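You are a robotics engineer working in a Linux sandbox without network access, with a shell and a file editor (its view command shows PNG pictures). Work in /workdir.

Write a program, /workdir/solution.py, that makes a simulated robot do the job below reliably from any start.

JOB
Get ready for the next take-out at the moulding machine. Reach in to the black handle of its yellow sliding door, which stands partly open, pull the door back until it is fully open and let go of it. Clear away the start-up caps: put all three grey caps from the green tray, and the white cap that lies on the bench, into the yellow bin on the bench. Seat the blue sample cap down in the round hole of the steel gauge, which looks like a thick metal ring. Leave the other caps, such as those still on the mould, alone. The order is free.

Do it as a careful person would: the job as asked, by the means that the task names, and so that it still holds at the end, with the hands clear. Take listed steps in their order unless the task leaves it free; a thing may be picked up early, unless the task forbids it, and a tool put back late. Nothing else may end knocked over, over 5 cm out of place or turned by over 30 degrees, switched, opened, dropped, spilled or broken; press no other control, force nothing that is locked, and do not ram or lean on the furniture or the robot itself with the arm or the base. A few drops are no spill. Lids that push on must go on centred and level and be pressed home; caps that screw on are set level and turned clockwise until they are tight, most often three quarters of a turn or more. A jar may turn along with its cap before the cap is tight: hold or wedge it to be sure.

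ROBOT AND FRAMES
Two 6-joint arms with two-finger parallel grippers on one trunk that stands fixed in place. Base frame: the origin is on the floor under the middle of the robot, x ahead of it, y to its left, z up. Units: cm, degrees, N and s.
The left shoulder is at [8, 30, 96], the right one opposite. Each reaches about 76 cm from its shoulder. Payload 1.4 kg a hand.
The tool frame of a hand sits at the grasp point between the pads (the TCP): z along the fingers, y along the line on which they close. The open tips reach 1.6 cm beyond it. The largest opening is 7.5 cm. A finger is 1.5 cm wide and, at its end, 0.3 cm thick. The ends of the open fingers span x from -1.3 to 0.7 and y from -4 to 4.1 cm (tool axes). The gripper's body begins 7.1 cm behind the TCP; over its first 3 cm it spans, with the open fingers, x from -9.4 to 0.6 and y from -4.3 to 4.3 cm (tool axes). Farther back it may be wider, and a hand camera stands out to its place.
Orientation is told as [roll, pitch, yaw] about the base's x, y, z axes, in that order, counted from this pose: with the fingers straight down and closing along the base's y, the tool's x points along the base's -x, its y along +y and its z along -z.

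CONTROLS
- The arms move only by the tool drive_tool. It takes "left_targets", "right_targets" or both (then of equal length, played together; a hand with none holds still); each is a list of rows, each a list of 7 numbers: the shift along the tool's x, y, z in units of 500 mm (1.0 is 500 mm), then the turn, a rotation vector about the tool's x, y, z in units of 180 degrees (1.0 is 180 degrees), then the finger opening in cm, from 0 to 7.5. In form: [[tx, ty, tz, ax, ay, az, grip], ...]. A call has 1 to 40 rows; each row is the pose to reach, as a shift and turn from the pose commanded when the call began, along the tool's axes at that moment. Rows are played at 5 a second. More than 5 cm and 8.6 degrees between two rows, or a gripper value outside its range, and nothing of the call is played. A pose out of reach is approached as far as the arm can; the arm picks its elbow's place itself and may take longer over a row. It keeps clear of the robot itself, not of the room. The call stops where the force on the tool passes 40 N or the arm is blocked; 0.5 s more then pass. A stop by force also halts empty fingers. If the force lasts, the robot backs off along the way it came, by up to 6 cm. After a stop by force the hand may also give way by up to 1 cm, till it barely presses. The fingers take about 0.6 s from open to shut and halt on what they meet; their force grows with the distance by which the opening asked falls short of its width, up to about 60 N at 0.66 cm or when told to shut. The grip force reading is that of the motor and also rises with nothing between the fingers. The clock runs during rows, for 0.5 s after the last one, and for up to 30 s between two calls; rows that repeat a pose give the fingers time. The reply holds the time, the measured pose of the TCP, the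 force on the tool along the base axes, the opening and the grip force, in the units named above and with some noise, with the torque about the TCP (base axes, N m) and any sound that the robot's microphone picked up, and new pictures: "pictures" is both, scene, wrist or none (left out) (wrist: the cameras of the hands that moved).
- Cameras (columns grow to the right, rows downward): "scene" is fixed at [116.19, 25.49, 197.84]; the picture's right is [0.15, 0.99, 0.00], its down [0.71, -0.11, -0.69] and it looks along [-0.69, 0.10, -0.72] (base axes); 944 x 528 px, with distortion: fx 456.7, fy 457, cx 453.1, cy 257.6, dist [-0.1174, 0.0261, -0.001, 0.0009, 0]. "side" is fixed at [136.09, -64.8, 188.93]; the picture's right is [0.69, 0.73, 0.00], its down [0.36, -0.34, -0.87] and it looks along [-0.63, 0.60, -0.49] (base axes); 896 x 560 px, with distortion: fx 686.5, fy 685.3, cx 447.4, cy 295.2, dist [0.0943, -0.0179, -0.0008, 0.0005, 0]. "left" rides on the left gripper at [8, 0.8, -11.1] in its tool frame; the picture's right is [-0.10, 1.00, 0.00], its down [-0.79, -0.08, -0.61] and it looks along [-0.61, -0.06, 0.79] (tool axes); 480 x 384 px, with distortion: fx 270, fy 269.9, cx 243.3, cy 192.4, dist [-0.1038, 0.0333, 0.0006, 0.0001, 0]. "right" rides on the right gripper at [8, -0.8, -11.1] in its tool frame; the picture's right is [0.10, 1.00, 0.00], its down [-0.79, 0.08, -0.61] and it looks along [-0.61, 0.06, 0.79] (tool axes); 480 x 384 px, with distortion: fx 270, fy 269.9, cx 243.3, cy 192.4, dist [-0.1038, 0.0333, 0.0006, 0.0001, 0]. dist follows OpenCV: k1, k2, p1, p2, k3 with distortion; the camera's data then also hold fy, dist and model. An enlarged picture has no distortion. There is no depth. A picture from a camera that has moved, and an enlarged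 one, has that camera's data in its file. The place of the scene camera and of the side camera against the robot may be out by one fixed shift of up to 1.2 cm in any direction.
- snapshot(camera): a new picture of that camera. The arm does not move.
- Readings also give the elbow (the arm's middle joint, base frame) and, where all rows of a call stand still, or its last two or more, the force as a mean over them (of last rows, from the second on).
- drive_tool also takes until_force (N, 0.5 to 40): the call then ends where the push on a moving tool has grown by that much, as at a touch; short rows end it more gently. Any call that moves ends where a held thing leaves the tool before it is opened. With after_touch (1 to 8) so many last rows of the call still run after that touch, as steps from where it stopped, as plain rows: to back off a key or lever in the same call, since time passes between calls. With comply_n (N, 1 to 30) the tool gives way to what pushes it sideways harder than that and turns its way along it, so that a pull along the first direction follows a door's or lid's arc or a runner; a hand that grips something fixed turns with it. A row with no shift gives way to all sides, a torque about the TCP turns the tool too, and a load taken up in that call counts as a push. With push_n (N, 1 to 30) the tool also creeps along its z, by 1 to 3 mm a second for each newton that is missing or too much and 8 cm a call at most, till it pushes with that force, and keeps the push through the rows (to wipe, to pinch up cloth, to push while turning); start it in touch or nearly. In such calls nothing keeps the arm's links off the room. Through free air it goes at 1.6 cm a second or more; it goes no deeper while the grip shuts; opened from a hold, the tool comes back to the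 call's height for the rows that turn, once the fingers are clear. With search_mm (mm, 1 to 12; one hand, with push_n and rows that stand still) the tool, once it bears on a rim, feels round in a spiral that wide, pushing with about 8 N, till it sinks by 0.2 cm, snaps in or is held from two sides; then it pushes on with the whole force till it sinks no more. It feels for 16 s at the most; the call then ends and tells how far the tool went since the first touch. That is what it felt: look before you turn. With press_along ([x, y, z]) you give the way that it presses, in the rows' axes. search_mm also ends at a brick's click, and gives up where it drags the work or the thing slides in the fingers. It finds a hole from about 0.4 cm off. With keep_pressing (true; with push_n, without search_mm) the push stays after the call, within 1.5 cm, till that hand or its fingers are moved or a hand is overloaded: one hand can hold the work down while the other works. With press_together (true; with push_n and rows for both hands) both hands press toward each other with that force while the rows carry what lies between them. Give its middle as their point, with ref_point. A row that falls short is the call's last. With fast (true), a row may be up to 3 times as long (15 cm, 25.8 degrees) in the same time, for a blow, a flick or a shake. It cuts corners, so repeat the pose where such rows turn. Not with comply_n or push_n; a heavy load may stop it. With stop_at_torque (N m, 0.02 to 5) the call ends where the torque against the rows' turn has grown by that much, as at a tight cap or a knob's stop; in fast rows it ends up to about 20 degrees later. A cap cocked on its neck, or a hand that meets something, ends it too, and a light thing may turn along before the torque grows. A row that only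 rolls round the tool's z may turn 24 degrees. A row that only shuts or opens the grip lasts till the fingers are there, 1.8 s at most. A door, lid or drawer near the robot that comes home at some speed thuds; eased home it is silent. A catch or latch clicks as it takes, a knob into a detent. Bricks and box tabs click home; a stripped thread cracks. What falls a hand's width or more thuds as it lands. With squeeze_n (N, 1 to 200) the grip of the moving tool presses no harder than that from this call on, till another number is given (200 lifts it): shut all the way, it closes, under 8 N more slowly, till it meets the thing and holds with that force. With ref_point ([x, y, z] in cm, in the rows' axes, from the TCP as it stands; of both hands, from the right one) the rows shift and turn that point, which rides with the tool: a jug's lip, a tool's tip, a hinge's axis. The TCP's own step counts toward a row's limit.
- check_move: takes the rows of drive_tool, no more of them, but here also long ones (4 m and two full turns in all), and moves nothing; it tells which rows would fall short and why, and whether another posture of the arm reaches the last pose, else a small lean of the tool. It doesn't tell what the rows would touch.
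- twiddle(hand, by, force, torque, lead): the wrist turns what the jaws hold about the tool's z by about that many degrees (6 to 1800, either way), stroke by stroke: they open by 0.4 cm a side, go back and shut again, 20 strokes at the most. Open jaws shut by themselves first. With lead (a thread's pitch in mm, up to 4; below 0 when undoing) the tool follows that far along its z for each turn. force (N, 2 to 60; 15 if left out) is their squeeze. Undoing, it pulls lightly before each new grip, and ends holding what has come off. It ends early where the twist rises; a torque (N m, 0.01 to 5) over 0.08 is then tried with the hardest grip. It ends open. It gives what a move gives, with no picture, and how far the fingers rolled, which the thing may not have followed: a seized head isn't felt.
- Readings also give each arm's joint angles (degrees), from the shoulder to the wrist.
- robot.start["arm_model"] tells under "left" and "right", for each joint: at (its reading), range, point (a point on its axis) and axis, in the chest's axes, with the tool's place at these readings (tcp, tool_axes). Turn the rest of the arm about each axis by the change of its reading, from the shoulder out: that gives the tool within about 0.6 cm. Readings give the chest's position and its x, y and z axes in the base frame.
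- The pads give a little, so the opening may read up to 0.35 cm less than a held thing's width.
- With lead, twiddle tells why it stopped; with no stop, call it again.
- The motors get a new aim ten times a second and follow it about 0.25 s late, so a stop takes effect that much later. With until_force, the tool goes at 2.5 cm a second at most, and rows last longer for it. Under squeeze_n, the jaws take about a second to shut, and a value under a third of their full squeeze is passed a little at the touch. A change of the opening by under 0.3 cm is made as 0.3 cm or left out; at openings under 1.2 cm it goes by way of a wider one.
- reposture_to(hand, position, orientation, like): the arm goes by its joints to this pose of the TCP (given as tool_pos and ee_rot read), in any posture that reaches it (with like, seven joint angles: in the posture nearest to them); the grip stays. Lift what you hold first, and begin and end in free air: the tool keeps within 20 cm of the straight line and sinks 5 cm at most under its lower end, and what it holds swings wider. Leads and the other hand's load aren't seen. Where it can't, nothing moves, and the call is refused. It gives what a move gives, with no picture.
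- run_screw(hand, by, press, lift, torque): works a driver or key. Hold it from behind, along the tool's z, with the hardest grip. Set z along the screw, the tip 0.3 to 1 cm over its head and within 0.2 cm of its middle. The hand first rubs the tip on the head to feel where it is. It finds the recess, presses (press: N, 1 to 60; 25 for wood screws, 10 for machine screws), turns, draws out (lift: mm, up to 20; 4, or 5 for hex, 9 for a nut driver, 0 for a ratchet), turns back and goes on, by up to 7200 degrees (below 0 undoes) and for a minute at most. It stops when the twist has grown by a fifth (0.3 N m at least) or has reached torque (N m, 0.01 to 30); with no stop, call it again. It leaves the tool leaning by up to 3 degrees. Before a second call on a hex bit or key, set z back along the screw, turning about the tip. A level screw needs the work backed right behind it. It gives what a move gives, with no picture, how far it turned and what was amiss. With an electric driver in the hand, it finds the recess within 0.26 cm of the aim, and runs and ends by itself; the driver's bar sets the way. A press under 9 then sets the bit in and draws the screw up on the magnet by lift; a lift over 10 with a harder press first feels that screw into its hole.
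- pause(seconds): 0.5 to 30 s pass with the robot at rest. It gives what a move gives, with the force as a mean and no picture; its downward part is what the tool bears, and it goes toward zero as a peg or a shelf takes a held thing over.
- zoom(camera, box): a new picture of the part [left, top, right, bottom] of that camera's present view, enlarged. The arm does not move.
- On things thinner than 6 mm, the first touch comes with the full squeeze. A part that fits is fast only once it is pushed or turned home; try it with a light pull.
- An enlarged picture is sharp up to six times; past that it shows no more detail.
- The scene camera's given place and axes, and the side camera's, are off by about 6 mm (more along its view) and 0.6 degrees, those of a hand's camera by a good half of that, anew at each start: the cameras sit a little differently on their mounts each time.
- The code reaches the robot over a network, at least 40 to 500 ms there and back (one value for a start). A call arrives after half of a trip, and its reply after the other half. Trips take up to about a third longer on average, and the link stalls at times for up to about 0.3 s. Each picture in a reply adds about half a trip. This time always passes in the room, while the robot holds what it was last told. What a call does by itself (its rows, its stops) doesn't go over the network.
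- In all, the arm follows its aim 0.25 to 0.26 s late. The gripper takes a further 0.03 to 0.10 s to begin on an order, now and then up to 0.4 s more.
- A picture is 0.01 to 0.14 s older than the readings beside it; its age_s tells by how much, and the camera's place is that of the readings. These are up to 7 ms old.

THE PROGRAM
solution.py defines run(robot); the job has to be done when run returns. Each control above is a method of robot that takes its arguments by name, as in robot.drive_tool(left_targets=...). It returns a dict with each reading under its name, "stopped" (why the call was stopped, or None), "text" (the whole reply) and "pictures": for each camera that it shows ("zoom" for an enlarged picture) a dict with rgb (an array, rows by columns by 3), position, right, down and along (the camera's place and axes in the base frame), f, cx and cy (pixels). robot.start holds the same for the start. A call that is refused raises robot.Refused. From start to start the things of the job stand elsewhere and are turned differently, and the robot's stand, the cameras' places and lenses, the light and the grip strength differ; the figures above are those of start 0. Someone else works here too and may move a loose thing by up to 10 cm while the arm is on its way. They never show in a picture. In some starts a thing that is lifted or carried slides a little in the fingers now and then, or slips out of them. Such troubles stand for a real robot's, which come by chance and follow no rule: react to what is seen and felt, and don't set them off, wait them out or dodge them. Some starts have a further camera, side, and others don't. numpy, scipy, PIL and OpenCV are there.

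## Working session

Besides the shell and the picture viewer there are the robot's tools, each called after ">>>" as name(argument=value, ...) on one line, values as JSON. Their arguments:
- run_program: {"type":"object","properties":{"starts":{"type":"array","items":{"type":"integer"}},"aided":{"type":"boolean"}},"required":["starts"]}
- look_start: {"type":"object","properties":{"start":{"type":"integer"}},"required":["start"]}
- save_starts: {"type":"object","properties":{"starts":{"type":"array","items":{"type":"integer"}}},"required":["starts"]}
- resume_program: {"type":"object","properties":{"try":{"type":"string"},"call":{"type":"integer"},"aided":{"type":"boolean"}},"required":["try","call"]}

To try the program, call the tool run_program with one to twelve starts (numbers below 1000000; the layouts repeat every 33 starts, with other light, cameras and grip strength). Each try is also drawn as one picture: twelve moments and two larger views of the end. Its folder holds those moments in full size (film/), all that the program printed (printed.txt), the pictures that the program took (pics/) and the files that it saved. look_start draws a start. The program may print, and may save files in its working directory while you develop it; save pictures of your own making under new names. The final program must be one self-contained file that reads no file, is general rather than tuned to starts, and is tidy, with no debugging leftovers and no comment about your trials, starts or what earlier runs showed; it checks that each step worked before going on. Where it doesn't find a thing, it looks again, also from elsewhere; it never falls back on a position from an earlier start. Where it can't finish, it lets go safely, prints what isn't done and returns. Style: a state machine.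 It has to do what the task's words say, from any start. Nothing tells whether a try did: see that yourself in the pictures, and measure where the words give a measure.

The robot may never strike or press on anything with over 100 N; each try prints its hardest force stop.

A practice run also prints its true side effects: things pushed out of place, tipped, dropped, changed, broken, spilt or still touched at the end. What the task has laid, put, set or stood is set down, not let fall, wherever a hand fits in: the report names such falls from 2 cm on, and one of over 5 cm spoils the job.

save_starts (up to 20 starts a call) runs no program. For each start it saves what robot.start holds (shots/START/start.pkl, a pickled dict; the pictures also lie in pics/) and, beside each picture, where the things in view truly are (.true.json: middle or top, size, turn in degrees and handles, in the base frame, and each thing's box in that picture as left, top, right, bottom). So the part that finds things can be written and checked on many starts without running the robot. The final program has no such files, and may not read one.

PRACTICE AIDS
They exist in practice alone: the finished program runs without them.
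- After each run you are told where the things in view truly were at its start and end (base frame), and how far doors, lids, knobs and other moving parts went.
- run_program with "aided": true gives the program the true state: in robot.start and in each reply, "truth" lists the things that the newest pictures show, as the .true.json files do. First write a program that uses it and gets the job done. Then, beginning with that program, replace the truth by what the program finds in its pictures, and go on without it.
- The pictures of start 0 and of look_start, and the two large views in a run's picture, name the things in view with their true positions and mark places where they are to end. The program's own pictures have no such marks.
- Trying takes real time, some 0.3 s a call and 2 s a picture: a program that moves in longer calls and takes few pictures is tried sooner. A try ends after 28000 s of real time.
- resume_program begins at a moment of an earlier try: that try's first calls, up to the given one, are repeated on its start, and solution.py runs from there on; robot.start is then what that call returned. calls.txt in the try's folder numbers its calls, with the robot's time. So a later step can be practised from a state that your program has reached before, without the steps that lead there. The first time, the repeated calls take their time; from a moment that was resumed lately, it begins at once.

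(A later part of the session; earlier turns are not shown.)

```bash
cd /workdir; ls -R runs/003_start0 | head -90; cat runs/003_start0/calls.txt | cut -c1-200; head -60 runs/003_start0/printed.txt | cut -c1-400; grep -A19 -- '--- go' runs/003_start0/printed.txt | grep right_ | grep -v -e elbow -e finger_force
```

```text
runs/003_start0:
calls.txt
film
film.png
log.pkl
pics
printed.txt
solution.py

runs/003_start0/film:
00_0s.png
01_0s.png
02_8s.png
03_8s.png
04_8s.png
05_8s.png
06_14s.png
07_14s.png
08_14s.png
09_14s.png
10_19s.png
11_19s.png

runs/003_start0/pics:
000_left.json
000_left.png
000_right.json
000_right.png
000_scene.json
000_scene.png
000_side.json
000_side.png
001_zoom.json
001_zoom.png
002_zoom.json
002_zoom.png
003_zoom.json
003_zoom.png
004_zoom.json
004_zoom.png
005_zoom.json
005_zoom.png
006_right.json
006_right.png
007_zoom.json
007_zoom.png
008_zoom.json
008_zoom.png
009_right.json
009_right.png
010_zoom.json
010_zoom.png
011_zoom.json
011_zoom.png
012_right.json
012_right.png
014_zoom.json
014_zoom.png
015_zoom.json
015_zoom.png
016_right.json
016_right.png
017_zoom.json
017_zoom.png
018_zoom.json
018_zoom.png
019_right.json
019_right.png
021_zoom.json
021_zoom.png
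022_zoom.json
022_zoom.png
023_right.json
023_right.png
024_zoom.json
024_zoom.png
025_zoom.json
025_zoom.png
1 0.1 s zoom
2 0.3 s zoom
3 0.4 s zoom
4 0.6 s zoom
5 0.7 s zoom
6 2.4 s drive_tool
7 2.5 s zoom
8 2.7 s zoom
9 4.4 s drive_tool
10 4.5 s zoom
11 4.7 s zoom
12 8.3 s drive_tool
13 8.4 s zoom
14 8.6 s zoom
15 12.9 s drive_tool
16 13.0 s zoom
17 13.1 s zoom
18 14.4 s drive_tool
19 14.5 s zoom
20 14.7 s zoom
21 19.0 s drive_tool
22 19.1 s zoom
23 19.2 s zoom
/workdir/runs/003_start0 2 4.12.0
[{'name': 'yellow safety door', 'centre': [6.4, 70.6, 151.0], 'handles': [[54.2, 65.3, 122.2]], 'moves': 'slides', 'axis': [-1.0, 0.0, 0.0], 'now': 50.0, 'shut_open': [0.0, 82.0]}, {'name': 'ribbed cap', 'centre': [47.0, 26.9, 75.7], 'size': [5.8, 5.8, 2.6], 'yaw': 0.0, 'tilt': 0, 'foot_top_z': [74.4, 77.0]}, {'name': 'yellow regrind bin', 'centre': [62.6, -1.3, 79.0], 'size': [20.0, 16.0, 10.0], 
--- zoom scene
2.80 times; it has an f, cx and cy of its own
['stopped', 'text', '2.80 times; it has an f, cx and cy of its own', 'truth', 'pictures']
{'position': array([116.19,  25.49, 197.84]), 'right': array([0.1501, 0.9887, 0.    ]), 'down': array([ 0.7128, -0.1082, -0.693 ]), 'along': array([-0.6852,  0.104 , -0.7209]), 'f': 1277.7, 'cx': 86.4, 'cy': 211.6, 'age_s': 0.111, 'rgb': (523, 944, 3)}
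--- zoom side
3.35 times; it has an f, cx and cy of its own
['stopped', 'text', '3.35 times; it has an f, cx and cy of its own', 'truth', 'pictures']
{'position': array([136.09, -64.8 , 188.93]), 'right': array([0.6883, 0.7254, 0.    ]), 'down': array([ 0.3572, -0.339 , -0.8703]), 'along': array([-0.6313,  0.5991, -0.4925]), 'f': 2296.9, 'cx': -85.5, 'cy': 500.1, 'age_s': 0.108, 'rgb': (563, 896, 3)}
--- zoom scene
5.69 times; it has an f, cx and cy of its own
['stopped', 'text', '5.69 times; it has an f, cx and cy of its own', 'truth', 'pictures']
{'position': array([116.19,  25.49, 197.84]), 'right': array([0.1501, 0.9887, 0.    ]), 'down': array([ 0.7128, -0.1082, -0.693 ]), 'along': array([-0.6852,  0.104 , -0.7209]), 'f': 2596.6, 'cx': 350.6, 'cy': -597.5, 'age_s': 0.109, 'rgb': (523, 944, 3)}
--- zoom side
5.56 times; it has an f, cx and cy of its own
['stopped', 'text', '5.56 times; it has an f, cx and cy of its own', 'truth', 'pictures']
{'position': array([136.09, -64.8 , 188.93]), 'right': array([0.6883, 0.7254, 0.    ]), 'down': array([ 0.3572, -0.339 , -0.8703]), 'along': array([-0.6313,  0.5991, -0.4925]), 'f': 3816.9, 'cx': -77.5, 'cy': -530.7, 'age_s': 0.109, 'rgb': (563, 896, 3)}
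--- zl
1.93 times; it has an f, cx and cy of its own
{'position': array([31.61, 30.89, 99.71]), 'right': array([0.101 , 0.9948, 0.0082]), 'down': array([ 0.7856, -0.0848,  0.6128]), 'along': array([ 0.6103, -0.0555, -0.7902]), 'f': 520.2, 'cx': 246.8, 'cy': 225.6, 'age_s': 0.117, 'rgb': (384, 480, 3)}
--- go
time: 2.4
left_tool_pos: [39.67, 30.15, 88.53]
left_ee_rot: [0.5, 0.0, -0.3]
left_wrist_force: [-0.1, 0.1, -0.5]
left_wrist_torque: [-0.02, 0.0, 0.01]
left_finger_gap: 7.5
left_finger_force: 0.0
left_joint angles: [0.0, 26.6, 0.0, 93.3, 60.0, 90.5, -0.3]
left_elbow: [19.8, 30.0, 119.61]
right_tool_pos: [44.62, -29.95, 98.41]
right_ee_rot: [-0.2, -1.8, 0.3]
right_wrist_force: [-6.5, 0.1, -3.1]
right_wrist_torque: [0.0, -0.16, 0.02]
right_finger_gap: 7.5
right_finger_force: 0.0
right_joint angles: [0.2, 36.2, 0.0, 55.4, 86.6, 90.2, -0.1]
right_elbow: [23.61, -29.89, 117.28]
right hand out of reach, approached as far as the arm can: row 5 (row 5: joint 4 at its end (1 is at the shoulder); short by 1.8 cm and 0.0 degrees)
right joints allow a turn about the tool's z of: [120.0, -120.0]
chest position: [0.0, 0.01, 96.03]
chest axes: [[1.0, 0.0, 0.0], [0.0, 1.0, 0.0], [0.0, 0.0, 1.0]]
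--- zoom scene
3.20 times; it has an f, cx and cy of its own
['stopped', 'text', '3.20 times; it has an f, cx and cy of its own', 'truth', 'pictures']
{'position': array([116.19,  25.49, 197.84]), 'right': array([0.1501, 0.9887, 0.    ]), 'down': array([ 0.7128, -0.1082, -0.693 ]), 'along': array([-0.6852,  0.104 , -0.7209]), 'f': 1460.6, 'cx': 1361.7, 'cy': 11.5, 'age_s': 0.109, 'rgb': (523, 944, 3)}
--- zoom side
2.75 times; it has an f, cx and cy of its own
['stopped', 'text', '2.75 times; it has an f, cx and cy of its own', 'truth', 'pictures']
{'position': array([136.09, -64.8 , 188.93]), 'right': array([0.6883, 0.7254, 0.    ]), 'down': array([ 0.3572, -0.339 , -0.8703]), 'along': array([-0.6313,  0.5991, -0.4925]), 'f': 1890.0, 'cx': 1045.4, 'cy': -146.0, 'age_s': 0.133, 'rgb': (563, 896, 3)}
--- go
time: 4.4
left_tool_pos: [39.67, 30.15, 88.53]
left_ee_rot: [0.5, 0.0, -0.3]
left_wrist_force: [0.2, 0.2, 0.1]
left_wrist_torque: [-0.02, 0.01, -0.04]
left_finger_gap: 7.5
left_finger_force: 0.0
left_joint angles: [0.0, 26.6, 0.0, 93.3, 60.0, 90.5, -0.3]
right_tool_pos: [44.62, -29.95, 98.41]
right_ee_rot: [-0.2, -1.8, 0.3]
right_wrist_force: [-6.5, 0.1, -3.1]
right_wrist_torque: [0.0, -0.16, 0.02]
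right_finger_gap: 7.5
right_joint angles: [0.2, 36.2, 0.0, 55.4, 86.6, 90.2, -0.1]
right_tool_pos: [44.71, -30.22, 98.24]
right_ee_rot: [-0.5, -0.9, 26.5]
right_wrist_force: [7.3, -0.9, 1.8]
right_wrist_torque: [0.0, -0.12, -0.01]
right_finger_gap: 7.5
right_joint angles: [2.4, 36.0, 0.0, 56.3, 86.6, 90.1, -24.1]
right_tool_pos: [44.47, -29.83, 100.27]
right_ee_rot: [-43.8, -0.3, 90.4]
right_wrist_force: [3.1, 1.1, 1.6]
right_mean force: [4.43, 1.87, 1.78]
right_wrist_torque: [-0.03, 0.05, -0.04]
right_finger_gap: 7.5
right_joint angles: [9.4, -10.1, 0.0, 123.8, 22.9, 96.0, -83.3]
right_tool_pos: [44.86, -29.97, 100.09]
right_ee_rot: [-0.3, -45.6, 0.4]
right_wrist_force: [-3.1, 0.8, -0.7]
right_mean force: [-2.63, 0.68, -0.77]
right_wrist_torque: [-0.04, 0.04, -0.02]
right_finger_gap: 7.5
right_joint angles: [0.1, -5.1, 0.0, 114.0, 25.6, 90.0, -0.2]
right_tool_pos: [45.04, -29.99, 100.06]
right_ee_rot: [0.1, -45.1, 0.0]
right_wrist_force: [-2.7, -0.7, -1.8]
right_mean force: [-4.73, 0.11, -2.54]
right_wrist_torque: [0.0, -0.09, 0.01]
right_finger_gap: 0.0
right_joint angles: [0.0, -4.3, 0.0, 113.1, 26.2, 89.9, 0.0]
right_tool_pos: [45.18, -30.06, 99.82]
right_ee_rot: [44.3, 0.0, -90.0]
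right_wrist_force: [3.7, -0.5, 1.1]
right_mean force: [4.49, -0.12, 1.57]
right_wrist_torque: [-0.04, 0.06, 0.02]
right_finger_gap: 3.0
right_joint angles: [-9.2, -8.6, 0.0, 123.9, 20.7, 83.6, 83.4]
```

```bash
cd /workdir; cat > mont.py <<'E'
import cv2,numpy as np,sys
def mont(files,out,cols,w=None,labels=None):
    ims=[cv2.imread(f) if isinstance(f,str) else f for f in files]
    w=w or max(i.shape[1] for i in ims)
    ims=[cv2.resize(i,(w,int(i.shape[0]*w/i.shape[1])),interpolation=cv2.INTER_AREA if i.shape[1]>w else cv2.INTER_CUBIC) for i in ims]
    h=max(i.shape[0] for i in ims)
    ims=[np.vstack([i,np.zeros((h-i.shape[0],w,3),np.uint8)]) for i in ims]
    for k,(i,f) in enumerate(zip(ims,files)):
        lab=labels[k] if labels else (f.split('/')[-1][:-4] if isinstance(f,str) else str(k))
        cv2.putText(i,lab,(4,16),0,0.5,(0,0,255),1)
    while len(ims)%cols: ims.append(ims[0]*0)
    cv2.imwrite(out,np.vstack([np.hstack(ims[i:i+cols]) for i in range(0,len(ims),cols)]))
if __name__=='__main__':
    mont(sys.argv[4:],sys.argv[1],int(sys.argv[2]),int(sys.argv[3]))
E
cd runs/003_start0/pics; python3 ../../../mont.py ../../../v/a.png 2 900 001_zoom.png 002_zoom.png 003_zoom.png 004_zoom.png;  python3 ../../../mont.py ../../../v/b.png 2 900 007_zoom.png 008_zoom.png 014_zoom.png 015_zoom.png 024_zoom.png 025_zoom.png; cat ../printed.txt | grep -n -e "out of" -e stopped: | head
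```

```text
40:right hand out of reach, approached as far as the arm can: row 5 (row 5: joint 4 at its end (1 is at the shoulder); short by 1.8 cm and 0.0 degrees)
70:right hand out of reach, approached as far as the arm can: row 5 (row 5: joint 4 at its end (1 is at the shoulder); short by 0.3 cm and 3.0 degrees)
```

View /workdir/v/a.png

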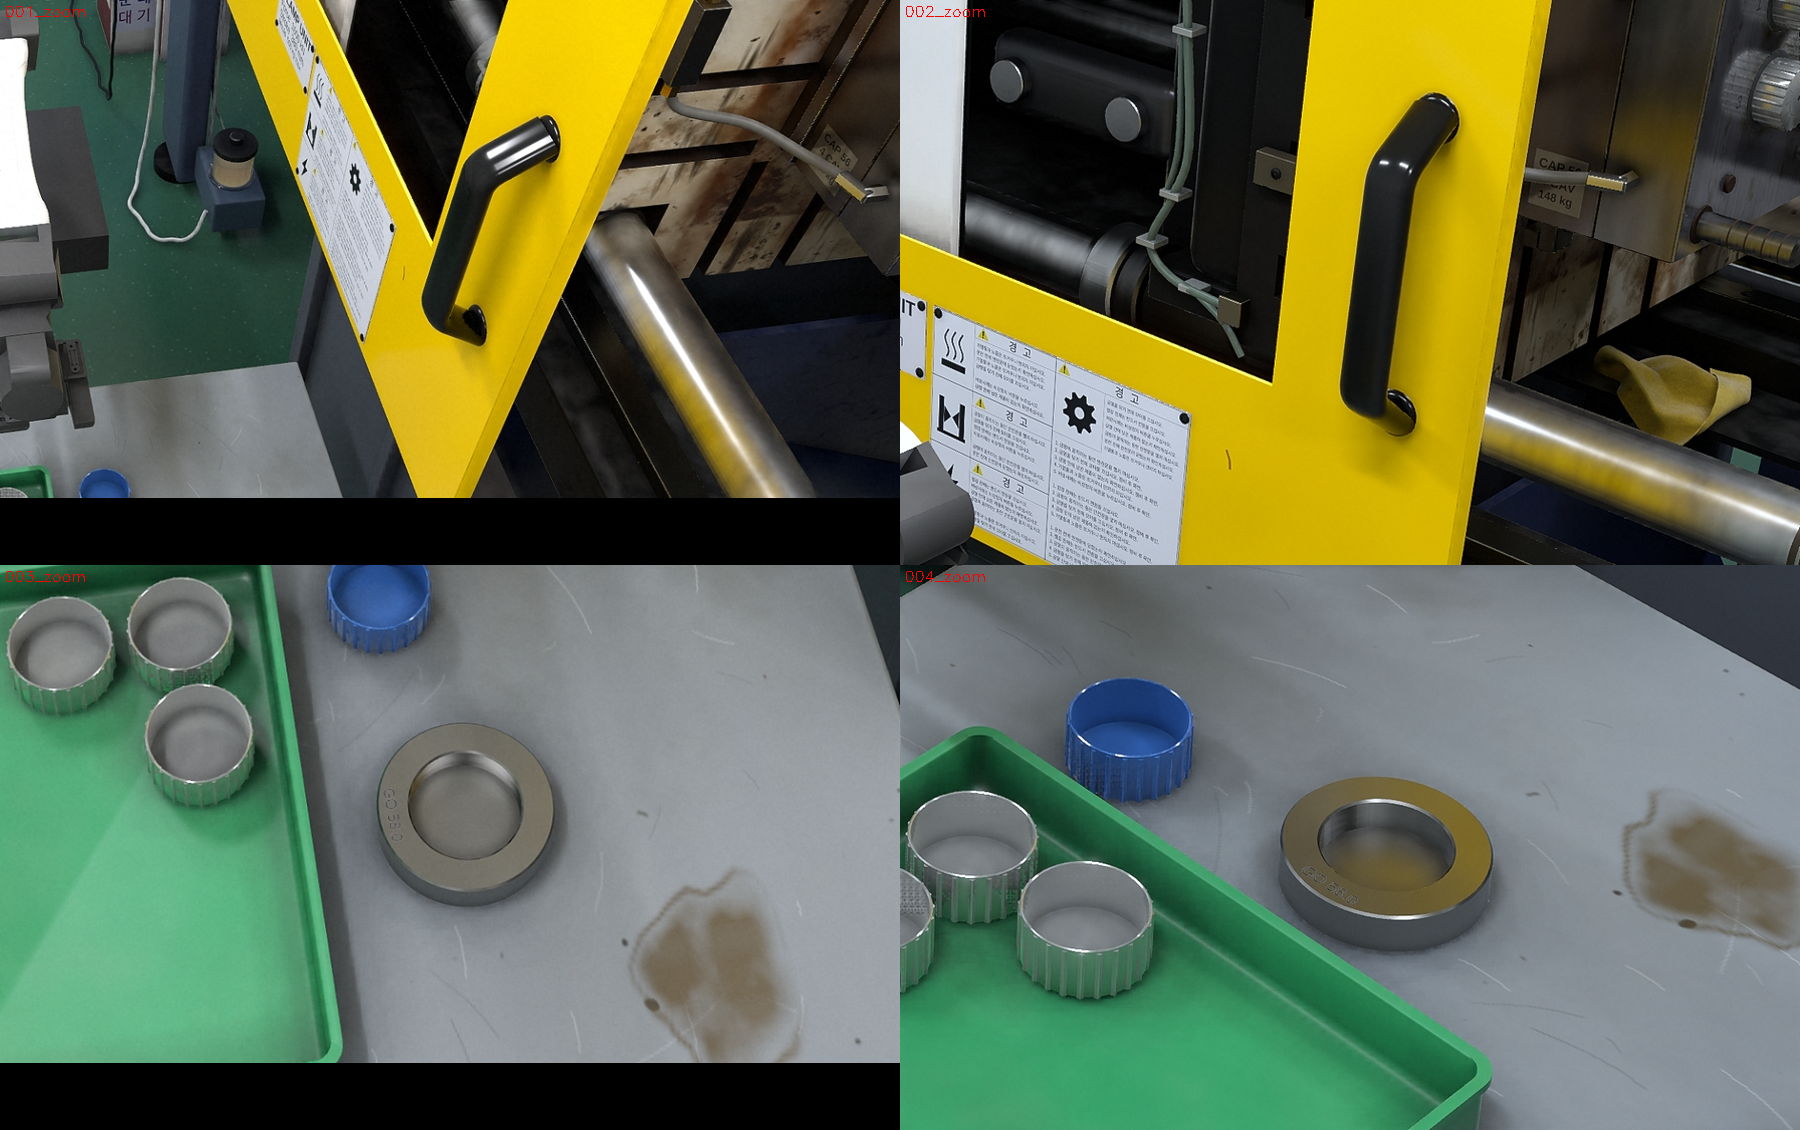

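View /workdir/v/b.png

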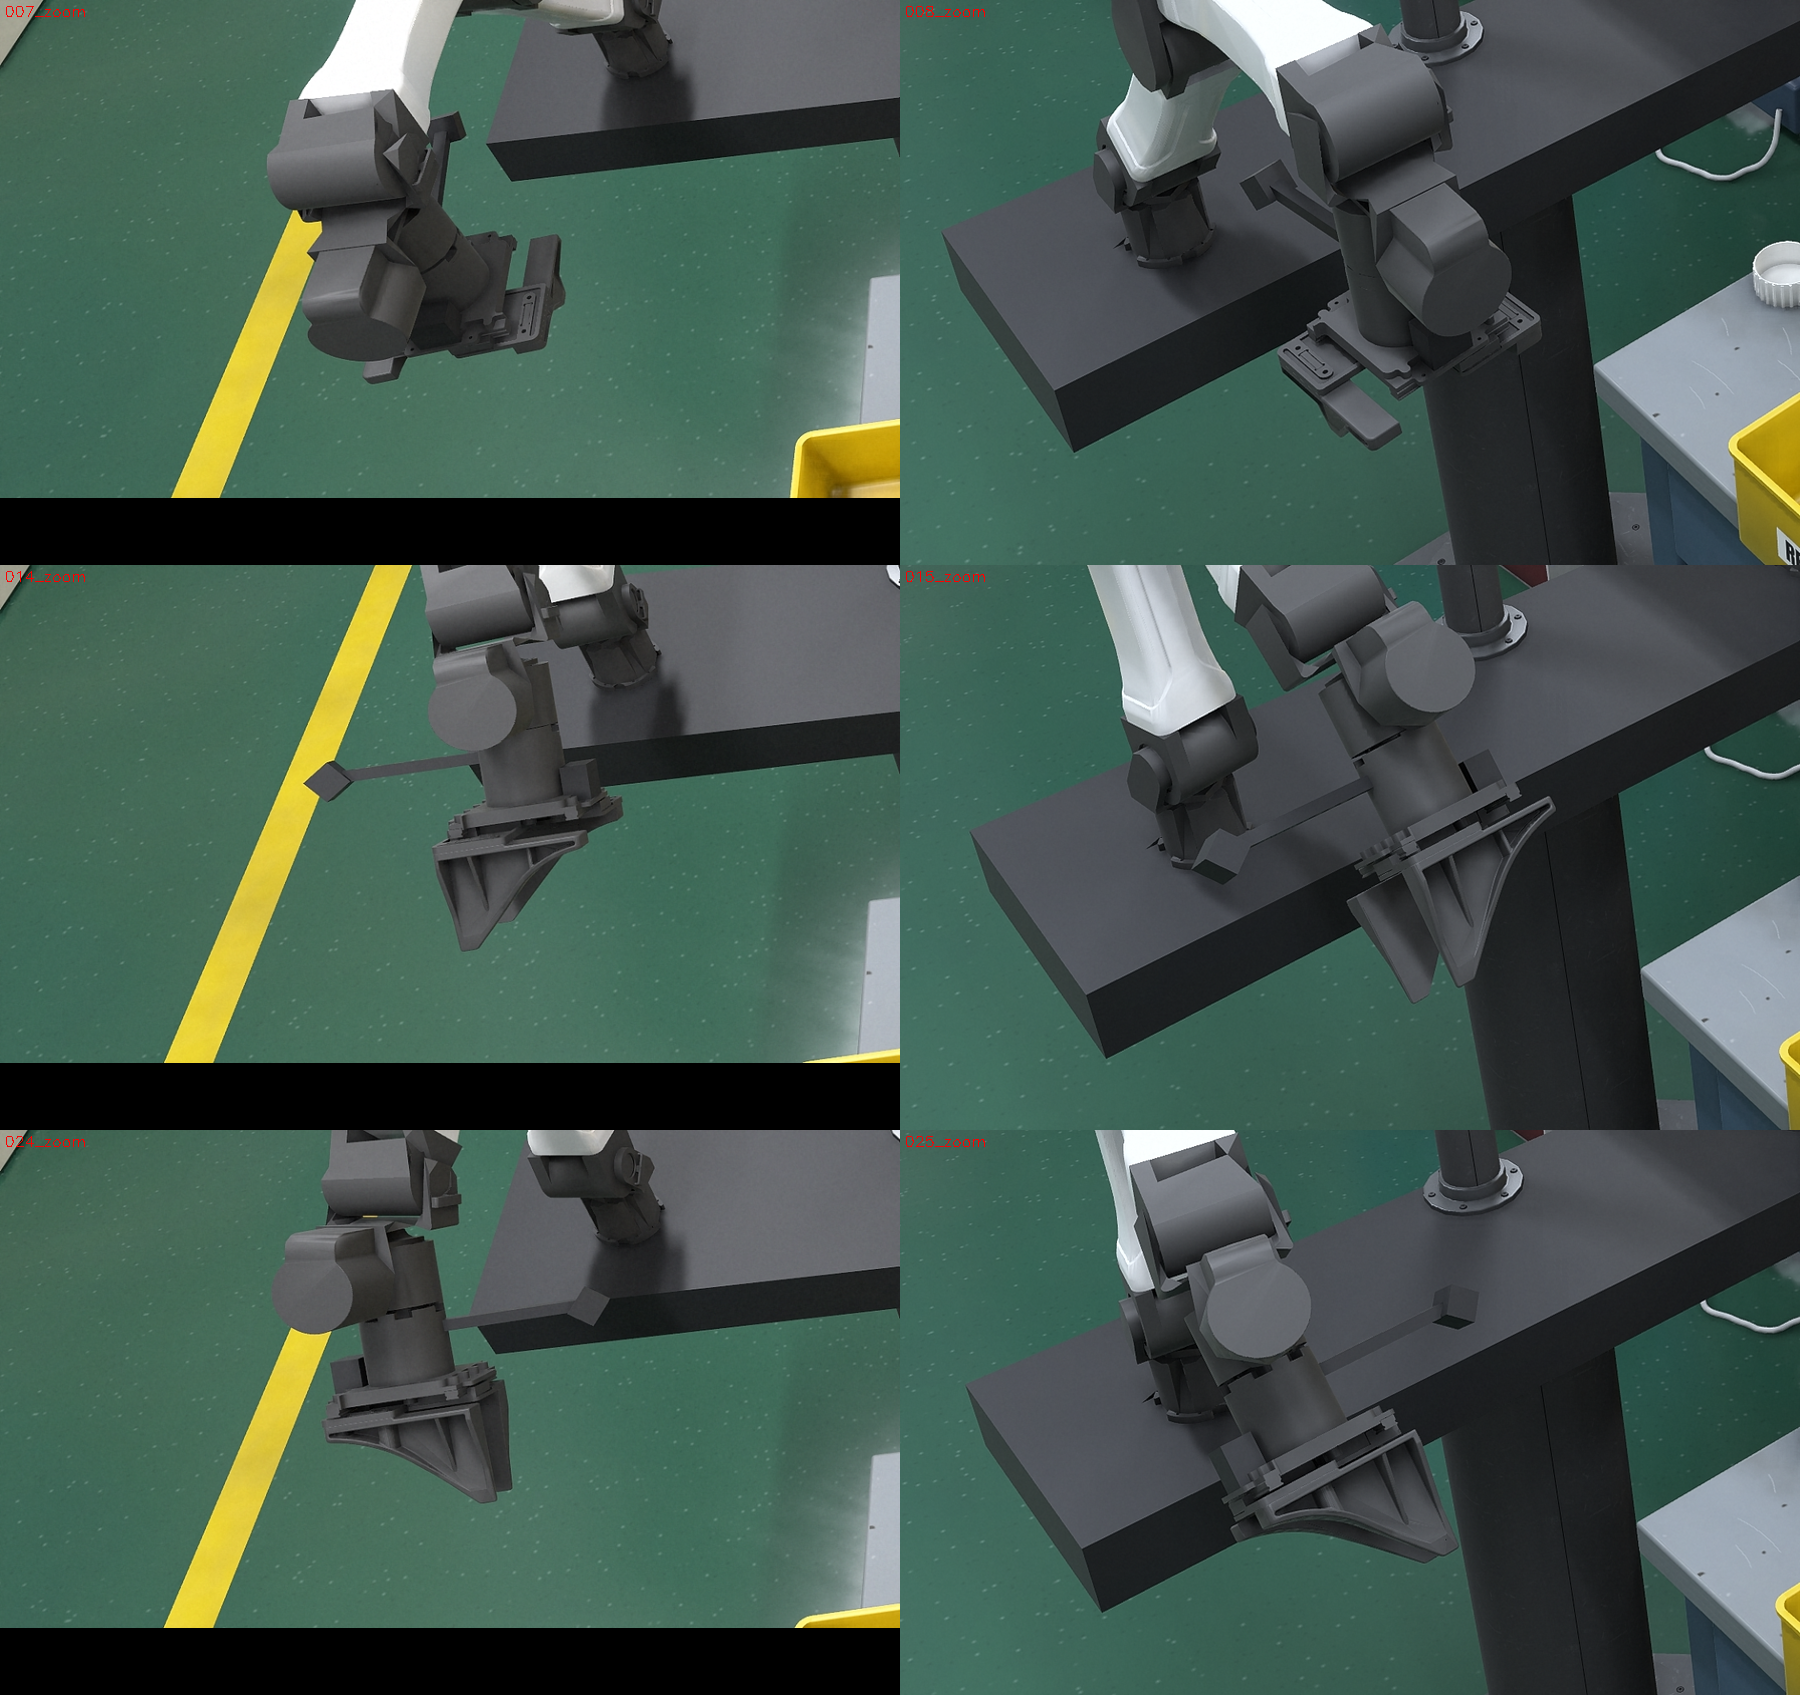

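```bash
cd /workdir; mkdir -p src; cat > src/kin.py <<'E'
import numpy as np
from scipy.spatial.transform import Rotation as Rot
R0=np.diag([-1.,1,-1])
def pose(r,h):
    return np.array(r[h+'_tool_pos'],float), Rot.from_euler('xyz',r[h+'_ee_rot'],degrees=True).as_matrix()@R0
def proj(c,P):
    P=np.atleast_2d(P)-c['position']; x=P@np.array(c['right']);y=P@np.array(c['down']);z=P@np.array(c['along'])
    x=x/z;y=y/z
    if 'dist' in c:
        k1,k2,p1,p2,k3=c['dist'];r2=x*x+y*y;g=1+k1*r2+k2*r2*r2
        x,y=x*g+2*p1*x*y+p2*(r2+2*x*x),y*g+p1*(r2+2*y*y)+2*p2*x*y
    return np.c_[c['f']*x+c['cx'],c.get('fy',c['f'])*y+c['cy']]
def ori(az,lean,roll=0):
    return Rot.from_euler('ZYX',[az,-lean,roll],degrees=True).as_matrix()@R0
L1,L2,L3,L4,OFF,BEND=26.40,25.22,7.40,16.63,4.40,13.76
LO=np.array([-148,-88,16,-88,-88,-118.]);HI=np.array([148,118,175,88,88,118.])
def ik(h,p,R):
    """q: az, shoulder, elbow, pitch, swing, roll (degrees); nan when out of reach"""
    y0=30 if h=='left' else -30
    x,z=R[...,:,0],R[...,:,2]
    w=p-L4*z-OFF*x-np.array([6,y0,96.])
    a=np.arctan2(w[...,1],w[...,0]);c,s=np.cos(a),np.sin(a)
    def loc(v): return c*v[...,0]+s*v[...,1],-s*v[...,0]+c*v[...,1],v[...,2]
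    zr,zt,zz=loc(z);xr,xt,xz=loc(x);yr,yt,yz=loc(R[...,:,1])
    pit=np.arctan2(zr,zz)%(2*np.pi); pit=np.where(pit>1.6*np.pi,pit-2*np.pi,pit)
    sw=np.arcsin(np.clip(zt,-1,1))
    ur,uz=np.cos(pit),-np.sin(pit)
    ro=np.arctan2(-(yr*ur+yz*uz),xr*ur+xz*uz)
    r=np.hypot(w[...,0],w[...,1])-2-L3*np.sin(pit);u=w[...,2]-L3*np.cos(pit)
    cb=(r*r+u*u-L1*L1-L2*L2)/(2*L1*L2)
    with np.errstate(invalid='ignore'): b=np.arccos(cb)
    q2=np.arctan2(r,u)-np.arctan2(L2*np.sin(b),L1+L2*np.cos(b))
    q=np.degrees(np.stack([a,q2,b,pit-q2-b,sw,ro],-1)); q[...,2]+=BEND;q[...,3]-=BEND
    return q
def fk(h,q):
    y0=30 if h=='left' else -30
    a,q2,q3,q4,sw,ro=np.radians(q); b=q3-np.radians(BEND); pit=q2+q3+q4
    A=Rot.from_rotvec([0,0,a]).as_matrix()
    d=lambda t:A@np.array([np.sin(t),0,np.cos(t)])
    S=np.array([6,y0,96.])+2*A[:,0];E=S+L1*d(q2);W=E+L2*d(q2+b);V=W+L3*d(pit)
    R=A@Rot.from_euler('YXZ',[pit,-sw,ro]).as_matrix()
    return V+L4*R[:,2]+OFF*R[:,0],R,(S,E,W,V)
def joints(r,h):
    j=r[h+'_joint angles']
    if h=='left': return np.array([-j[0],j[1],j[3],j[4],j[5]-90,-j[6]])
    return np.array([j[0],j[1],j[3],j[4],90-j[5],j[6]])
E
cat > t.py <<'E'
import sys,pickle;sys.path.insert(0,'src')
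from kin import *
np.set_printoptions(precision=2,suppress=True,linewidth=170)
L=pickle.load(open('runs/003_start0/log.pkl','rb'))
for tag,r in L:
    if tag=='go':
        for h in ['right','left']:
            p,R=pose(r,h);q=ik(h,p,R);print(q,joints(r,h),fk(h,q)[0]-p,np.abs(fk(h,q)[1]-R).max().round(4))
print(L[-3][1].keys())
E
python3 t.py
```

```text
[ 0.17 36.22 55.48 86.5  -0.2  -0.13] [ 0.2 36.2 55.4 86.6 -0.2 -0.1] [-0.  0.  0.] 0.0
[-0.03 26.67 93.28 60.05  0.5   0.27] [-0.  26.6 93.3 60.   0.5  0.3] [ 0. -0. -0.] 0.0
[  2.37  36.03  56.32  86.62  -0.09 -24.12] [  2.4  36.   56.3  86.6  -0.1 -24.1] [ 0.  0. -0.] 0.0
[-0.03 26.67 93.28 60.05  0.5   0.27] [-0.  26.6 93.3 60.   0.5  0.3] [ 0. -0. -0.] 0.0
[  9.33 -10.14 123.77  22.9   -5.96 -83.32] [  9.4 -10.1 123.8  22.9  -6.  -83.3] [0. 0. 0.] 0.0
[-0.03 26.67 93.28 60.05  0.5   0.27] [-0.  26.6 93.3 60.   0.5  0.3] [ 0. -0. -0.] 0.0
[  0.11  -5.11 113.98  25.52  -0.09  -0.21] [  0.1  -5.1 114.   25.6   0.   -0.2] [ 0. -0. -0.] 0.0
[-0.03 26.67 93.28 60.05  0.5   0.27] [-0.  26.6 93.3 60.   0.5  0.3] [ 0. -0. -0.] 0.0
[ -0.04  -4.35 113.08  26.17   0.13  -0.03] [  0.   -4.3 113.1  26.2   0.1   0. ] [0. 0. 0.] 0.0
[-0.03 26.67 93.28 60.05  0.5   0.27] [-0.  26.6 93.3 60.   0.5  0.3] [ 0. -0. -0.] 0.0
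[ -9.19  -8.53 123.86  20.74   6.4   83.39] [ -9.2  -8.6 123.9  20.7   6.4  83.4] [ 0. -0. -0.] 0.0
[-0.03 26.67 93.3  60.03  0.5   0.27] [-0.  26.6 93.3 60.   0.5  0.3] [-0. -0.  0.] 0.0
dict_keys(['stopped', 'text', 'time', 'left_tool_pos', 'left_ee_rot', 'left_wrist_force', 'left_mean force', 'left_wrist_torque', 'left_finger_gap', 'left_finger_force', 'left_joint angles', 'left_elbow', 'right_tool_pos', 'right_ee_rot', 'right_wrist_force', 'right_mean force', 'right_wrist_torque', 'right_finger_gap', 'right_finger_force', 'right_joint angles', 'right_elbow', "right joints allow a turn about the tool's z of", 'chest position', 'chest axes', 'truth', 'pictures'])
```

```bash
cd /workdir; cat > src/dev.py <<'E'
import numpy as np, cv2, pickle
from kin import *
np.set_printoptions(precision=2,suppress=True,linewidth=170)
class Dev:
    def __init__(s,robot):
        s.robot=robot;s.r=robot.start;s.log=[('start',None,robot.start)];s.cmd={h:pose(s.r,h) for h in('left','right')};s.g={'left':7.5,'right':7.5}
        s.truth=robot.start.get('truth')
    def rec(s,tag,r,h=None):
        s.log.append((tag,s.cmd.get(h),r))
        if 'truth' in r and r['truth']: s.truth=r['truth']
        return r
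    def go(s,h,p,R=None,g=None,step=3,hold=2,tag='go',**kw):
        p0,Ra=s.cmd[h];p=np.array(p,float);R=Ra if R is None else R
        if g is not None:s.g[h]=g
        d=Ra.T@(p-p0); w=Rot.from_matrix(Ra.T@R).as_rotvec(degrees=True)
        n=int(max(np.linalg.norm(d)/step,np.linalg.norm(w)/6))+1
        rows=[list(d*(i+1)/n/50)+list(w*(i+1)/n/180)+[s.g[h]] for i in range(n)]
        rows+=[rows[-1]]*hold
        s.r=r=s.robot.drive_tool(**{h+'_targets':rows},**kw)
        s.cmd[h]=(p,R)
        pm,Rm=pose(r,h)
        extra=[l for l in r['text'].split('\n') if not l.startswith(('left_','right_','time','chest','left joints','right joints','truth'))]
        print(tag,'t',r['time'],'cmd',p,'err',pm-p,Rot.from_matrix(Rm@R.T).as_rotvec(degrees=True),'F',r[h+'_wrist_force'],r.get(h+'_mean force'),'gap',r[h+'_finger_gap'],r[h+'_finger_force'],r['stopped'] or '',extra or '')
        s.rec(tag,r,h)
        if r['stopped'] or 'out of reach' in r['text']: s.cmd[h]=(pm,Rm)
        return r
    def zoom(s,cam,P,size,tag='zoom'):
        c=s.robot.start['pictures'][cam]; u=proj(c,np.array(P,float))[0]
        k=size*c['f']/((np.array(P)-c['position'])@c['along'])/2
        return s.rec(tag,s.robot.zoom(camera=cam,box=[int(u[0]-k),int(u[1]-k),int(u[0]+k),int(u[1]+k)]))
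    def save(s): pickle.dump(s.log,open('log.pkl','wb'))
    def thing(s,n): return [t for t in s.truth if t['name']==n]
E
cat > solution.py <<'E'
import sys; sys.path.insert(0,'/workdir/src')
from dev import *
def run(robot):
    d=Dev(robot)
    P=np.array([45,-30,105.]); c=robot.start['pictures']['scene']['position']; v=(P-c)/np.linalg.norm(P-c)
    for ax in (1,0):
        best=None
        for sg in (1,-1):
          for a in range(0,360,5):
            u=np.cross(v,[0,0,1]);u/=np.linalg.norm(u);z=Rot.from_rotvec(v*np.radians(a)).apply(u)
            R=np.c_[np.cross(sg*v,z),sg*v,z] if ax==1 else np.c_[sg*v,np.cross(z,sg*v),z]
            q=ik('right',P+3*z,R);m=np.min(np.minimum(q-LO,HI-q))
            if m==m and (best is None or m>best[0]):best=(m,R,q)
        print(best[0],best[2]);R=best[1]
        d.go('right',P+3*R[:,2],R,7.5,tag='align')
        d.zoom('scene',P,20,tag='al');d.zoom('scene',P-8*R[:,2],34,tag='al')
    d.go('right',P+3*R[:,2],R,0,hold=5,tag='align');d.zoom('scene',P,20,tag='al')
    for p,az,lean in [([40,30,92],0,0),([44,26,86],0,0),([44,26,86],30,10),([44,26,86],-30,10),([48,30,92],0,20),([52,38,85],10,15),([55,36,86],0,30),([60,30,90],0,40),([58,20,92],-10,30),([52,10,95],-25,25),([56,2,94],-30,35),([45,20,94],-15,10),([34,14,88],-30,0),([44,26,86],0,0)]:
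        d.go('left',p,ori(az,lean),pictures='wrist',tag='view')
    p=np.array([44,26,86.])
    for ax in range(3):
        for k in [1,1,1,1,1,1,-1,-1,-1,-1,-1,-1,-1,-1,1,1]:
            p[ax]+=0.1*k; d.go('left',p,hold=0,tag='small')
    for g in (7.5,5.8,3,0):
        d.go('left',p,g=g,hold=4,pictures='wrist',tag='grip')
    d.save()
E
```

```text
(no output)
```

>>> run_program(starts=[0], aided=true)

```text
start 0: the program ran to its end; ended at 86 s after 74 calls; force stops 0; side effects: none; picture: runs/004_start0/film.png
truly, at the start (base frame, cm): yellow safety door middle [6.4, 70.6, 151.0], slid to 50.0 (shut 0.0, open 82.0); ribbed cap middle [47.0, 26.9, 75.7], turned 0.0 degrees; yellow regrind bin middle [62.6, -1.3, 79.0], turned 0.0 degrees; ribbed cap middle [53.5, 27.2, 75.7], turned 40.0 degrees; ribbed cap middle [47.2, 20.4, 75.7], turned 80.0 degrees; ribbed cap middle [46.0, 38.0, 75.3], turned 68.0 degrees; bore of the cup gauge top [59.0, 40.4, 74.4], turned 0.0 degrees; ribbed cap middle [33.7, 10.9, 75.3], turned 164.0 degrees; green cap tray middle [57.0, 21.4, 75.7], turned 0.0 degrees; cup gauge middle [59.0, 40.4, 75.0], turned 0.0 degrees; left bench drawer middle [65.0, 8.3, 61.6], slid to 0.0 (shut 0.0, open 36.0)
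truly, at the end (base frame, cm): yellow safety door middle [6.4, 70.6, 151.0], slid to 50.0 (shut 0.0, open 82.0); ribbed cap middle [47.0, 26.9, 75.7], turned 0.0 degrees; yellow regrind bin middle [62.6, -1.3, 79.0], turned 0.0 degrees; ribbed cap middle [53.5, 27.2, 75.7], turned 40.0 degrees; ribbed cap middle [47.2, 20.4, 75.7], turned 80.0 degrees; ribbed cap middle [46.0, 38.0, 75.3], turned 68.0 degrees; bore of the cup gauge top [59.0, 40.4, 74.4], turned 0.0 degrees; ribbed cap middle [33.7, 10.9, 75.3], turned 164.0 degrees; green cap tray middle [57.0, 21.4, 75.7], turned 0.0 degrees; cup gauge middle [59.0, 40.4, 75.0], turned 0.0 degrees; left bench drawer middle [65.0, 8.3, 61.6], slid to 0.0 (shut 0.0, open 36.0)
truly, parts that move: yellow safety door slides from 0 (shut) to 820 (open) mm: 500 at the start, 500 to 500 on the way, 500 at the end; left bench drawer slides from 0 (shut) to 360 (open) mm: 0 at the start, 0 to 0 on the way, 0 at the end
 ] err [-0.23  0.1  -0.31] [ 0.2  0.7 -0.1] F [0.5, 0.8, -1.3] None gap 7.5 0.0  
small t 66.0 cmd [44. 26. 86.] err [-0.22  0.04 -0.3 ] [ 0.2  0.7 -0.1] F [0.9, 0.6, -1.2] None gap 7.5 0.1  
small t 66.8 cmd [44.  26.  86.1] err [-0.23  0.05 -0.4 ] [ 0.2  0.7 -0. ] F [1.1, -0.5, -0.8] None gap 7.5 0.0  
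small t 67.7 cmd [44.  26.  86.2] err [-0.18  0.05 -0.41] [ 0.2  0.7 -0. ] F [-1.7, 0.3, -2.0] None gap 7.5 0.2  
small t 68.4 cmd [44.  26.  86.3] err [-0.19  0.06 -0.5 ] [ 0.2  0.7 -0. ] F [-0.6, -0.5, -1.7] None gap 7.5 0.0  
small t 69.2 cmd [44.  26.  86.4] err [-0.25  0.07 -0.6 ] [ 0.2  0.8 -0. ] F [-1.9, -0.8, -0.6] None gap 7.5 0.0  
small t 70.2 cmd [44.  26.  86.5] err [-0.25  0.07 -0.69] [ 0.2  0.8 -0. ] F [0.3, 1.0, -1.8] None gap 7.5 0.1  
small t 71.0 cmd [44.  26.  86.6] err [-0.22  0.03 -0.61] [ 0.2  0.9 -0.1] F [-1.8, 0.3, -1.7] None gap 7.5 0.1  
small t 71.8 cmd [44.  26.  86.5] err [-0.21  0.   -0.52] [ 0.2  0.8 -0.1] F [-2.2, -0.7, -1.5] None gap 7.5 0.1  
small t 72.6 cmd [44.  26.  86.4] err [-0.19  0.05 -0.42] [ 0.2  0.8 -0. ] F [2.0, -0.4, -0.4] None gap 7.5 0.0  
small t 73.5 cmd [44.  26.  86.3] err [-0.17  0.05 -0.33] [ 0.2  0.7 -0. ] F [2.0, -0.2, 0.2] None gap 7.5 0.0  
small t 74.2 cmd [44.  26.  86.2] err [-0.15  0.06 -0.26] [ 0.2  0.6 -0. ] F [1.6, -0.4, 0.0] None gap 7.5 0.1  
small t 75.0 cmd [44.  26.  86.1] err [-0.1   0.06 -0.18] [ 0.1  0.5 -0. ] F [0.1, -0.3, 1.1] None gap 7.5 0.0  
small t 75.9 cmd [44. 26. 86.] err [-0.06  0.04 -0.09] [ 0.1  0.4 -0. ] F [2.3, -0.1, 0.5] None gap 7.5 0.2  
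small t 76.7 cmd [44.  26.  85.9] err [-0.01  0.06  0.01] [ 0.1  0.3 -0. ] F [2.1, -0.8, 0.6] None gap 7.5 0.1  
small t 77.4 cmd [44.  26.  85.8] err [0.01 0.04 0.03] [ 0.1  0.2 -0. ] F [3.2, 0.0, 0.7] None gap 7.5 0.1  
small t 78.2 cmd [44.  26.  85.9] err [ 0.    0.04 -0.05] [ 0.1  0.2 -0. ] F [1.8, -0.5, -1.2] None gap 7.5 0.0  
small t 79.0 cmd [44. 26. 86.] err [ 0.    0.04 -0.16] [ 0.1  0.2 -0. ] F [2.0, -0.8, 0.5] None gap 7.5 0.1  
grip t 80.7 cmd [44. 26. 86.] err [ 0.    0.04 -0.16] [ 0.1  0.2 -0. ] F [2.5, -0.6, -0.7] [2.28, -0.32, 0.09] gap 7.5 0.2  
grip t 82.5 cmd [44. 26. 86.] err [-0.03  0.05 -0.2 ] [ 0.1  0.2 -0. ] F [3.5, -1.4, 0.3] [4.37, -0.42, 0.01] gap 5.8 0.1  
grip t 84.3 cmd [44. 26. 86.] err [-0.09  0.08 -0.25] [ 0.1  0.3 -0. ] F [3.7, -0.4, 0.4] [4.91, -0.29, 0.07] gap 3.0 0.0  
grip t 86.2 cmd [44. 26. 86.] err [-0.09  0.08 -0.25] [ 0.1  0.3 -0. ] F [2.4, -0.3, 1.0] [2.46, -0.22, -0.18] gap 0.0 45.7
```

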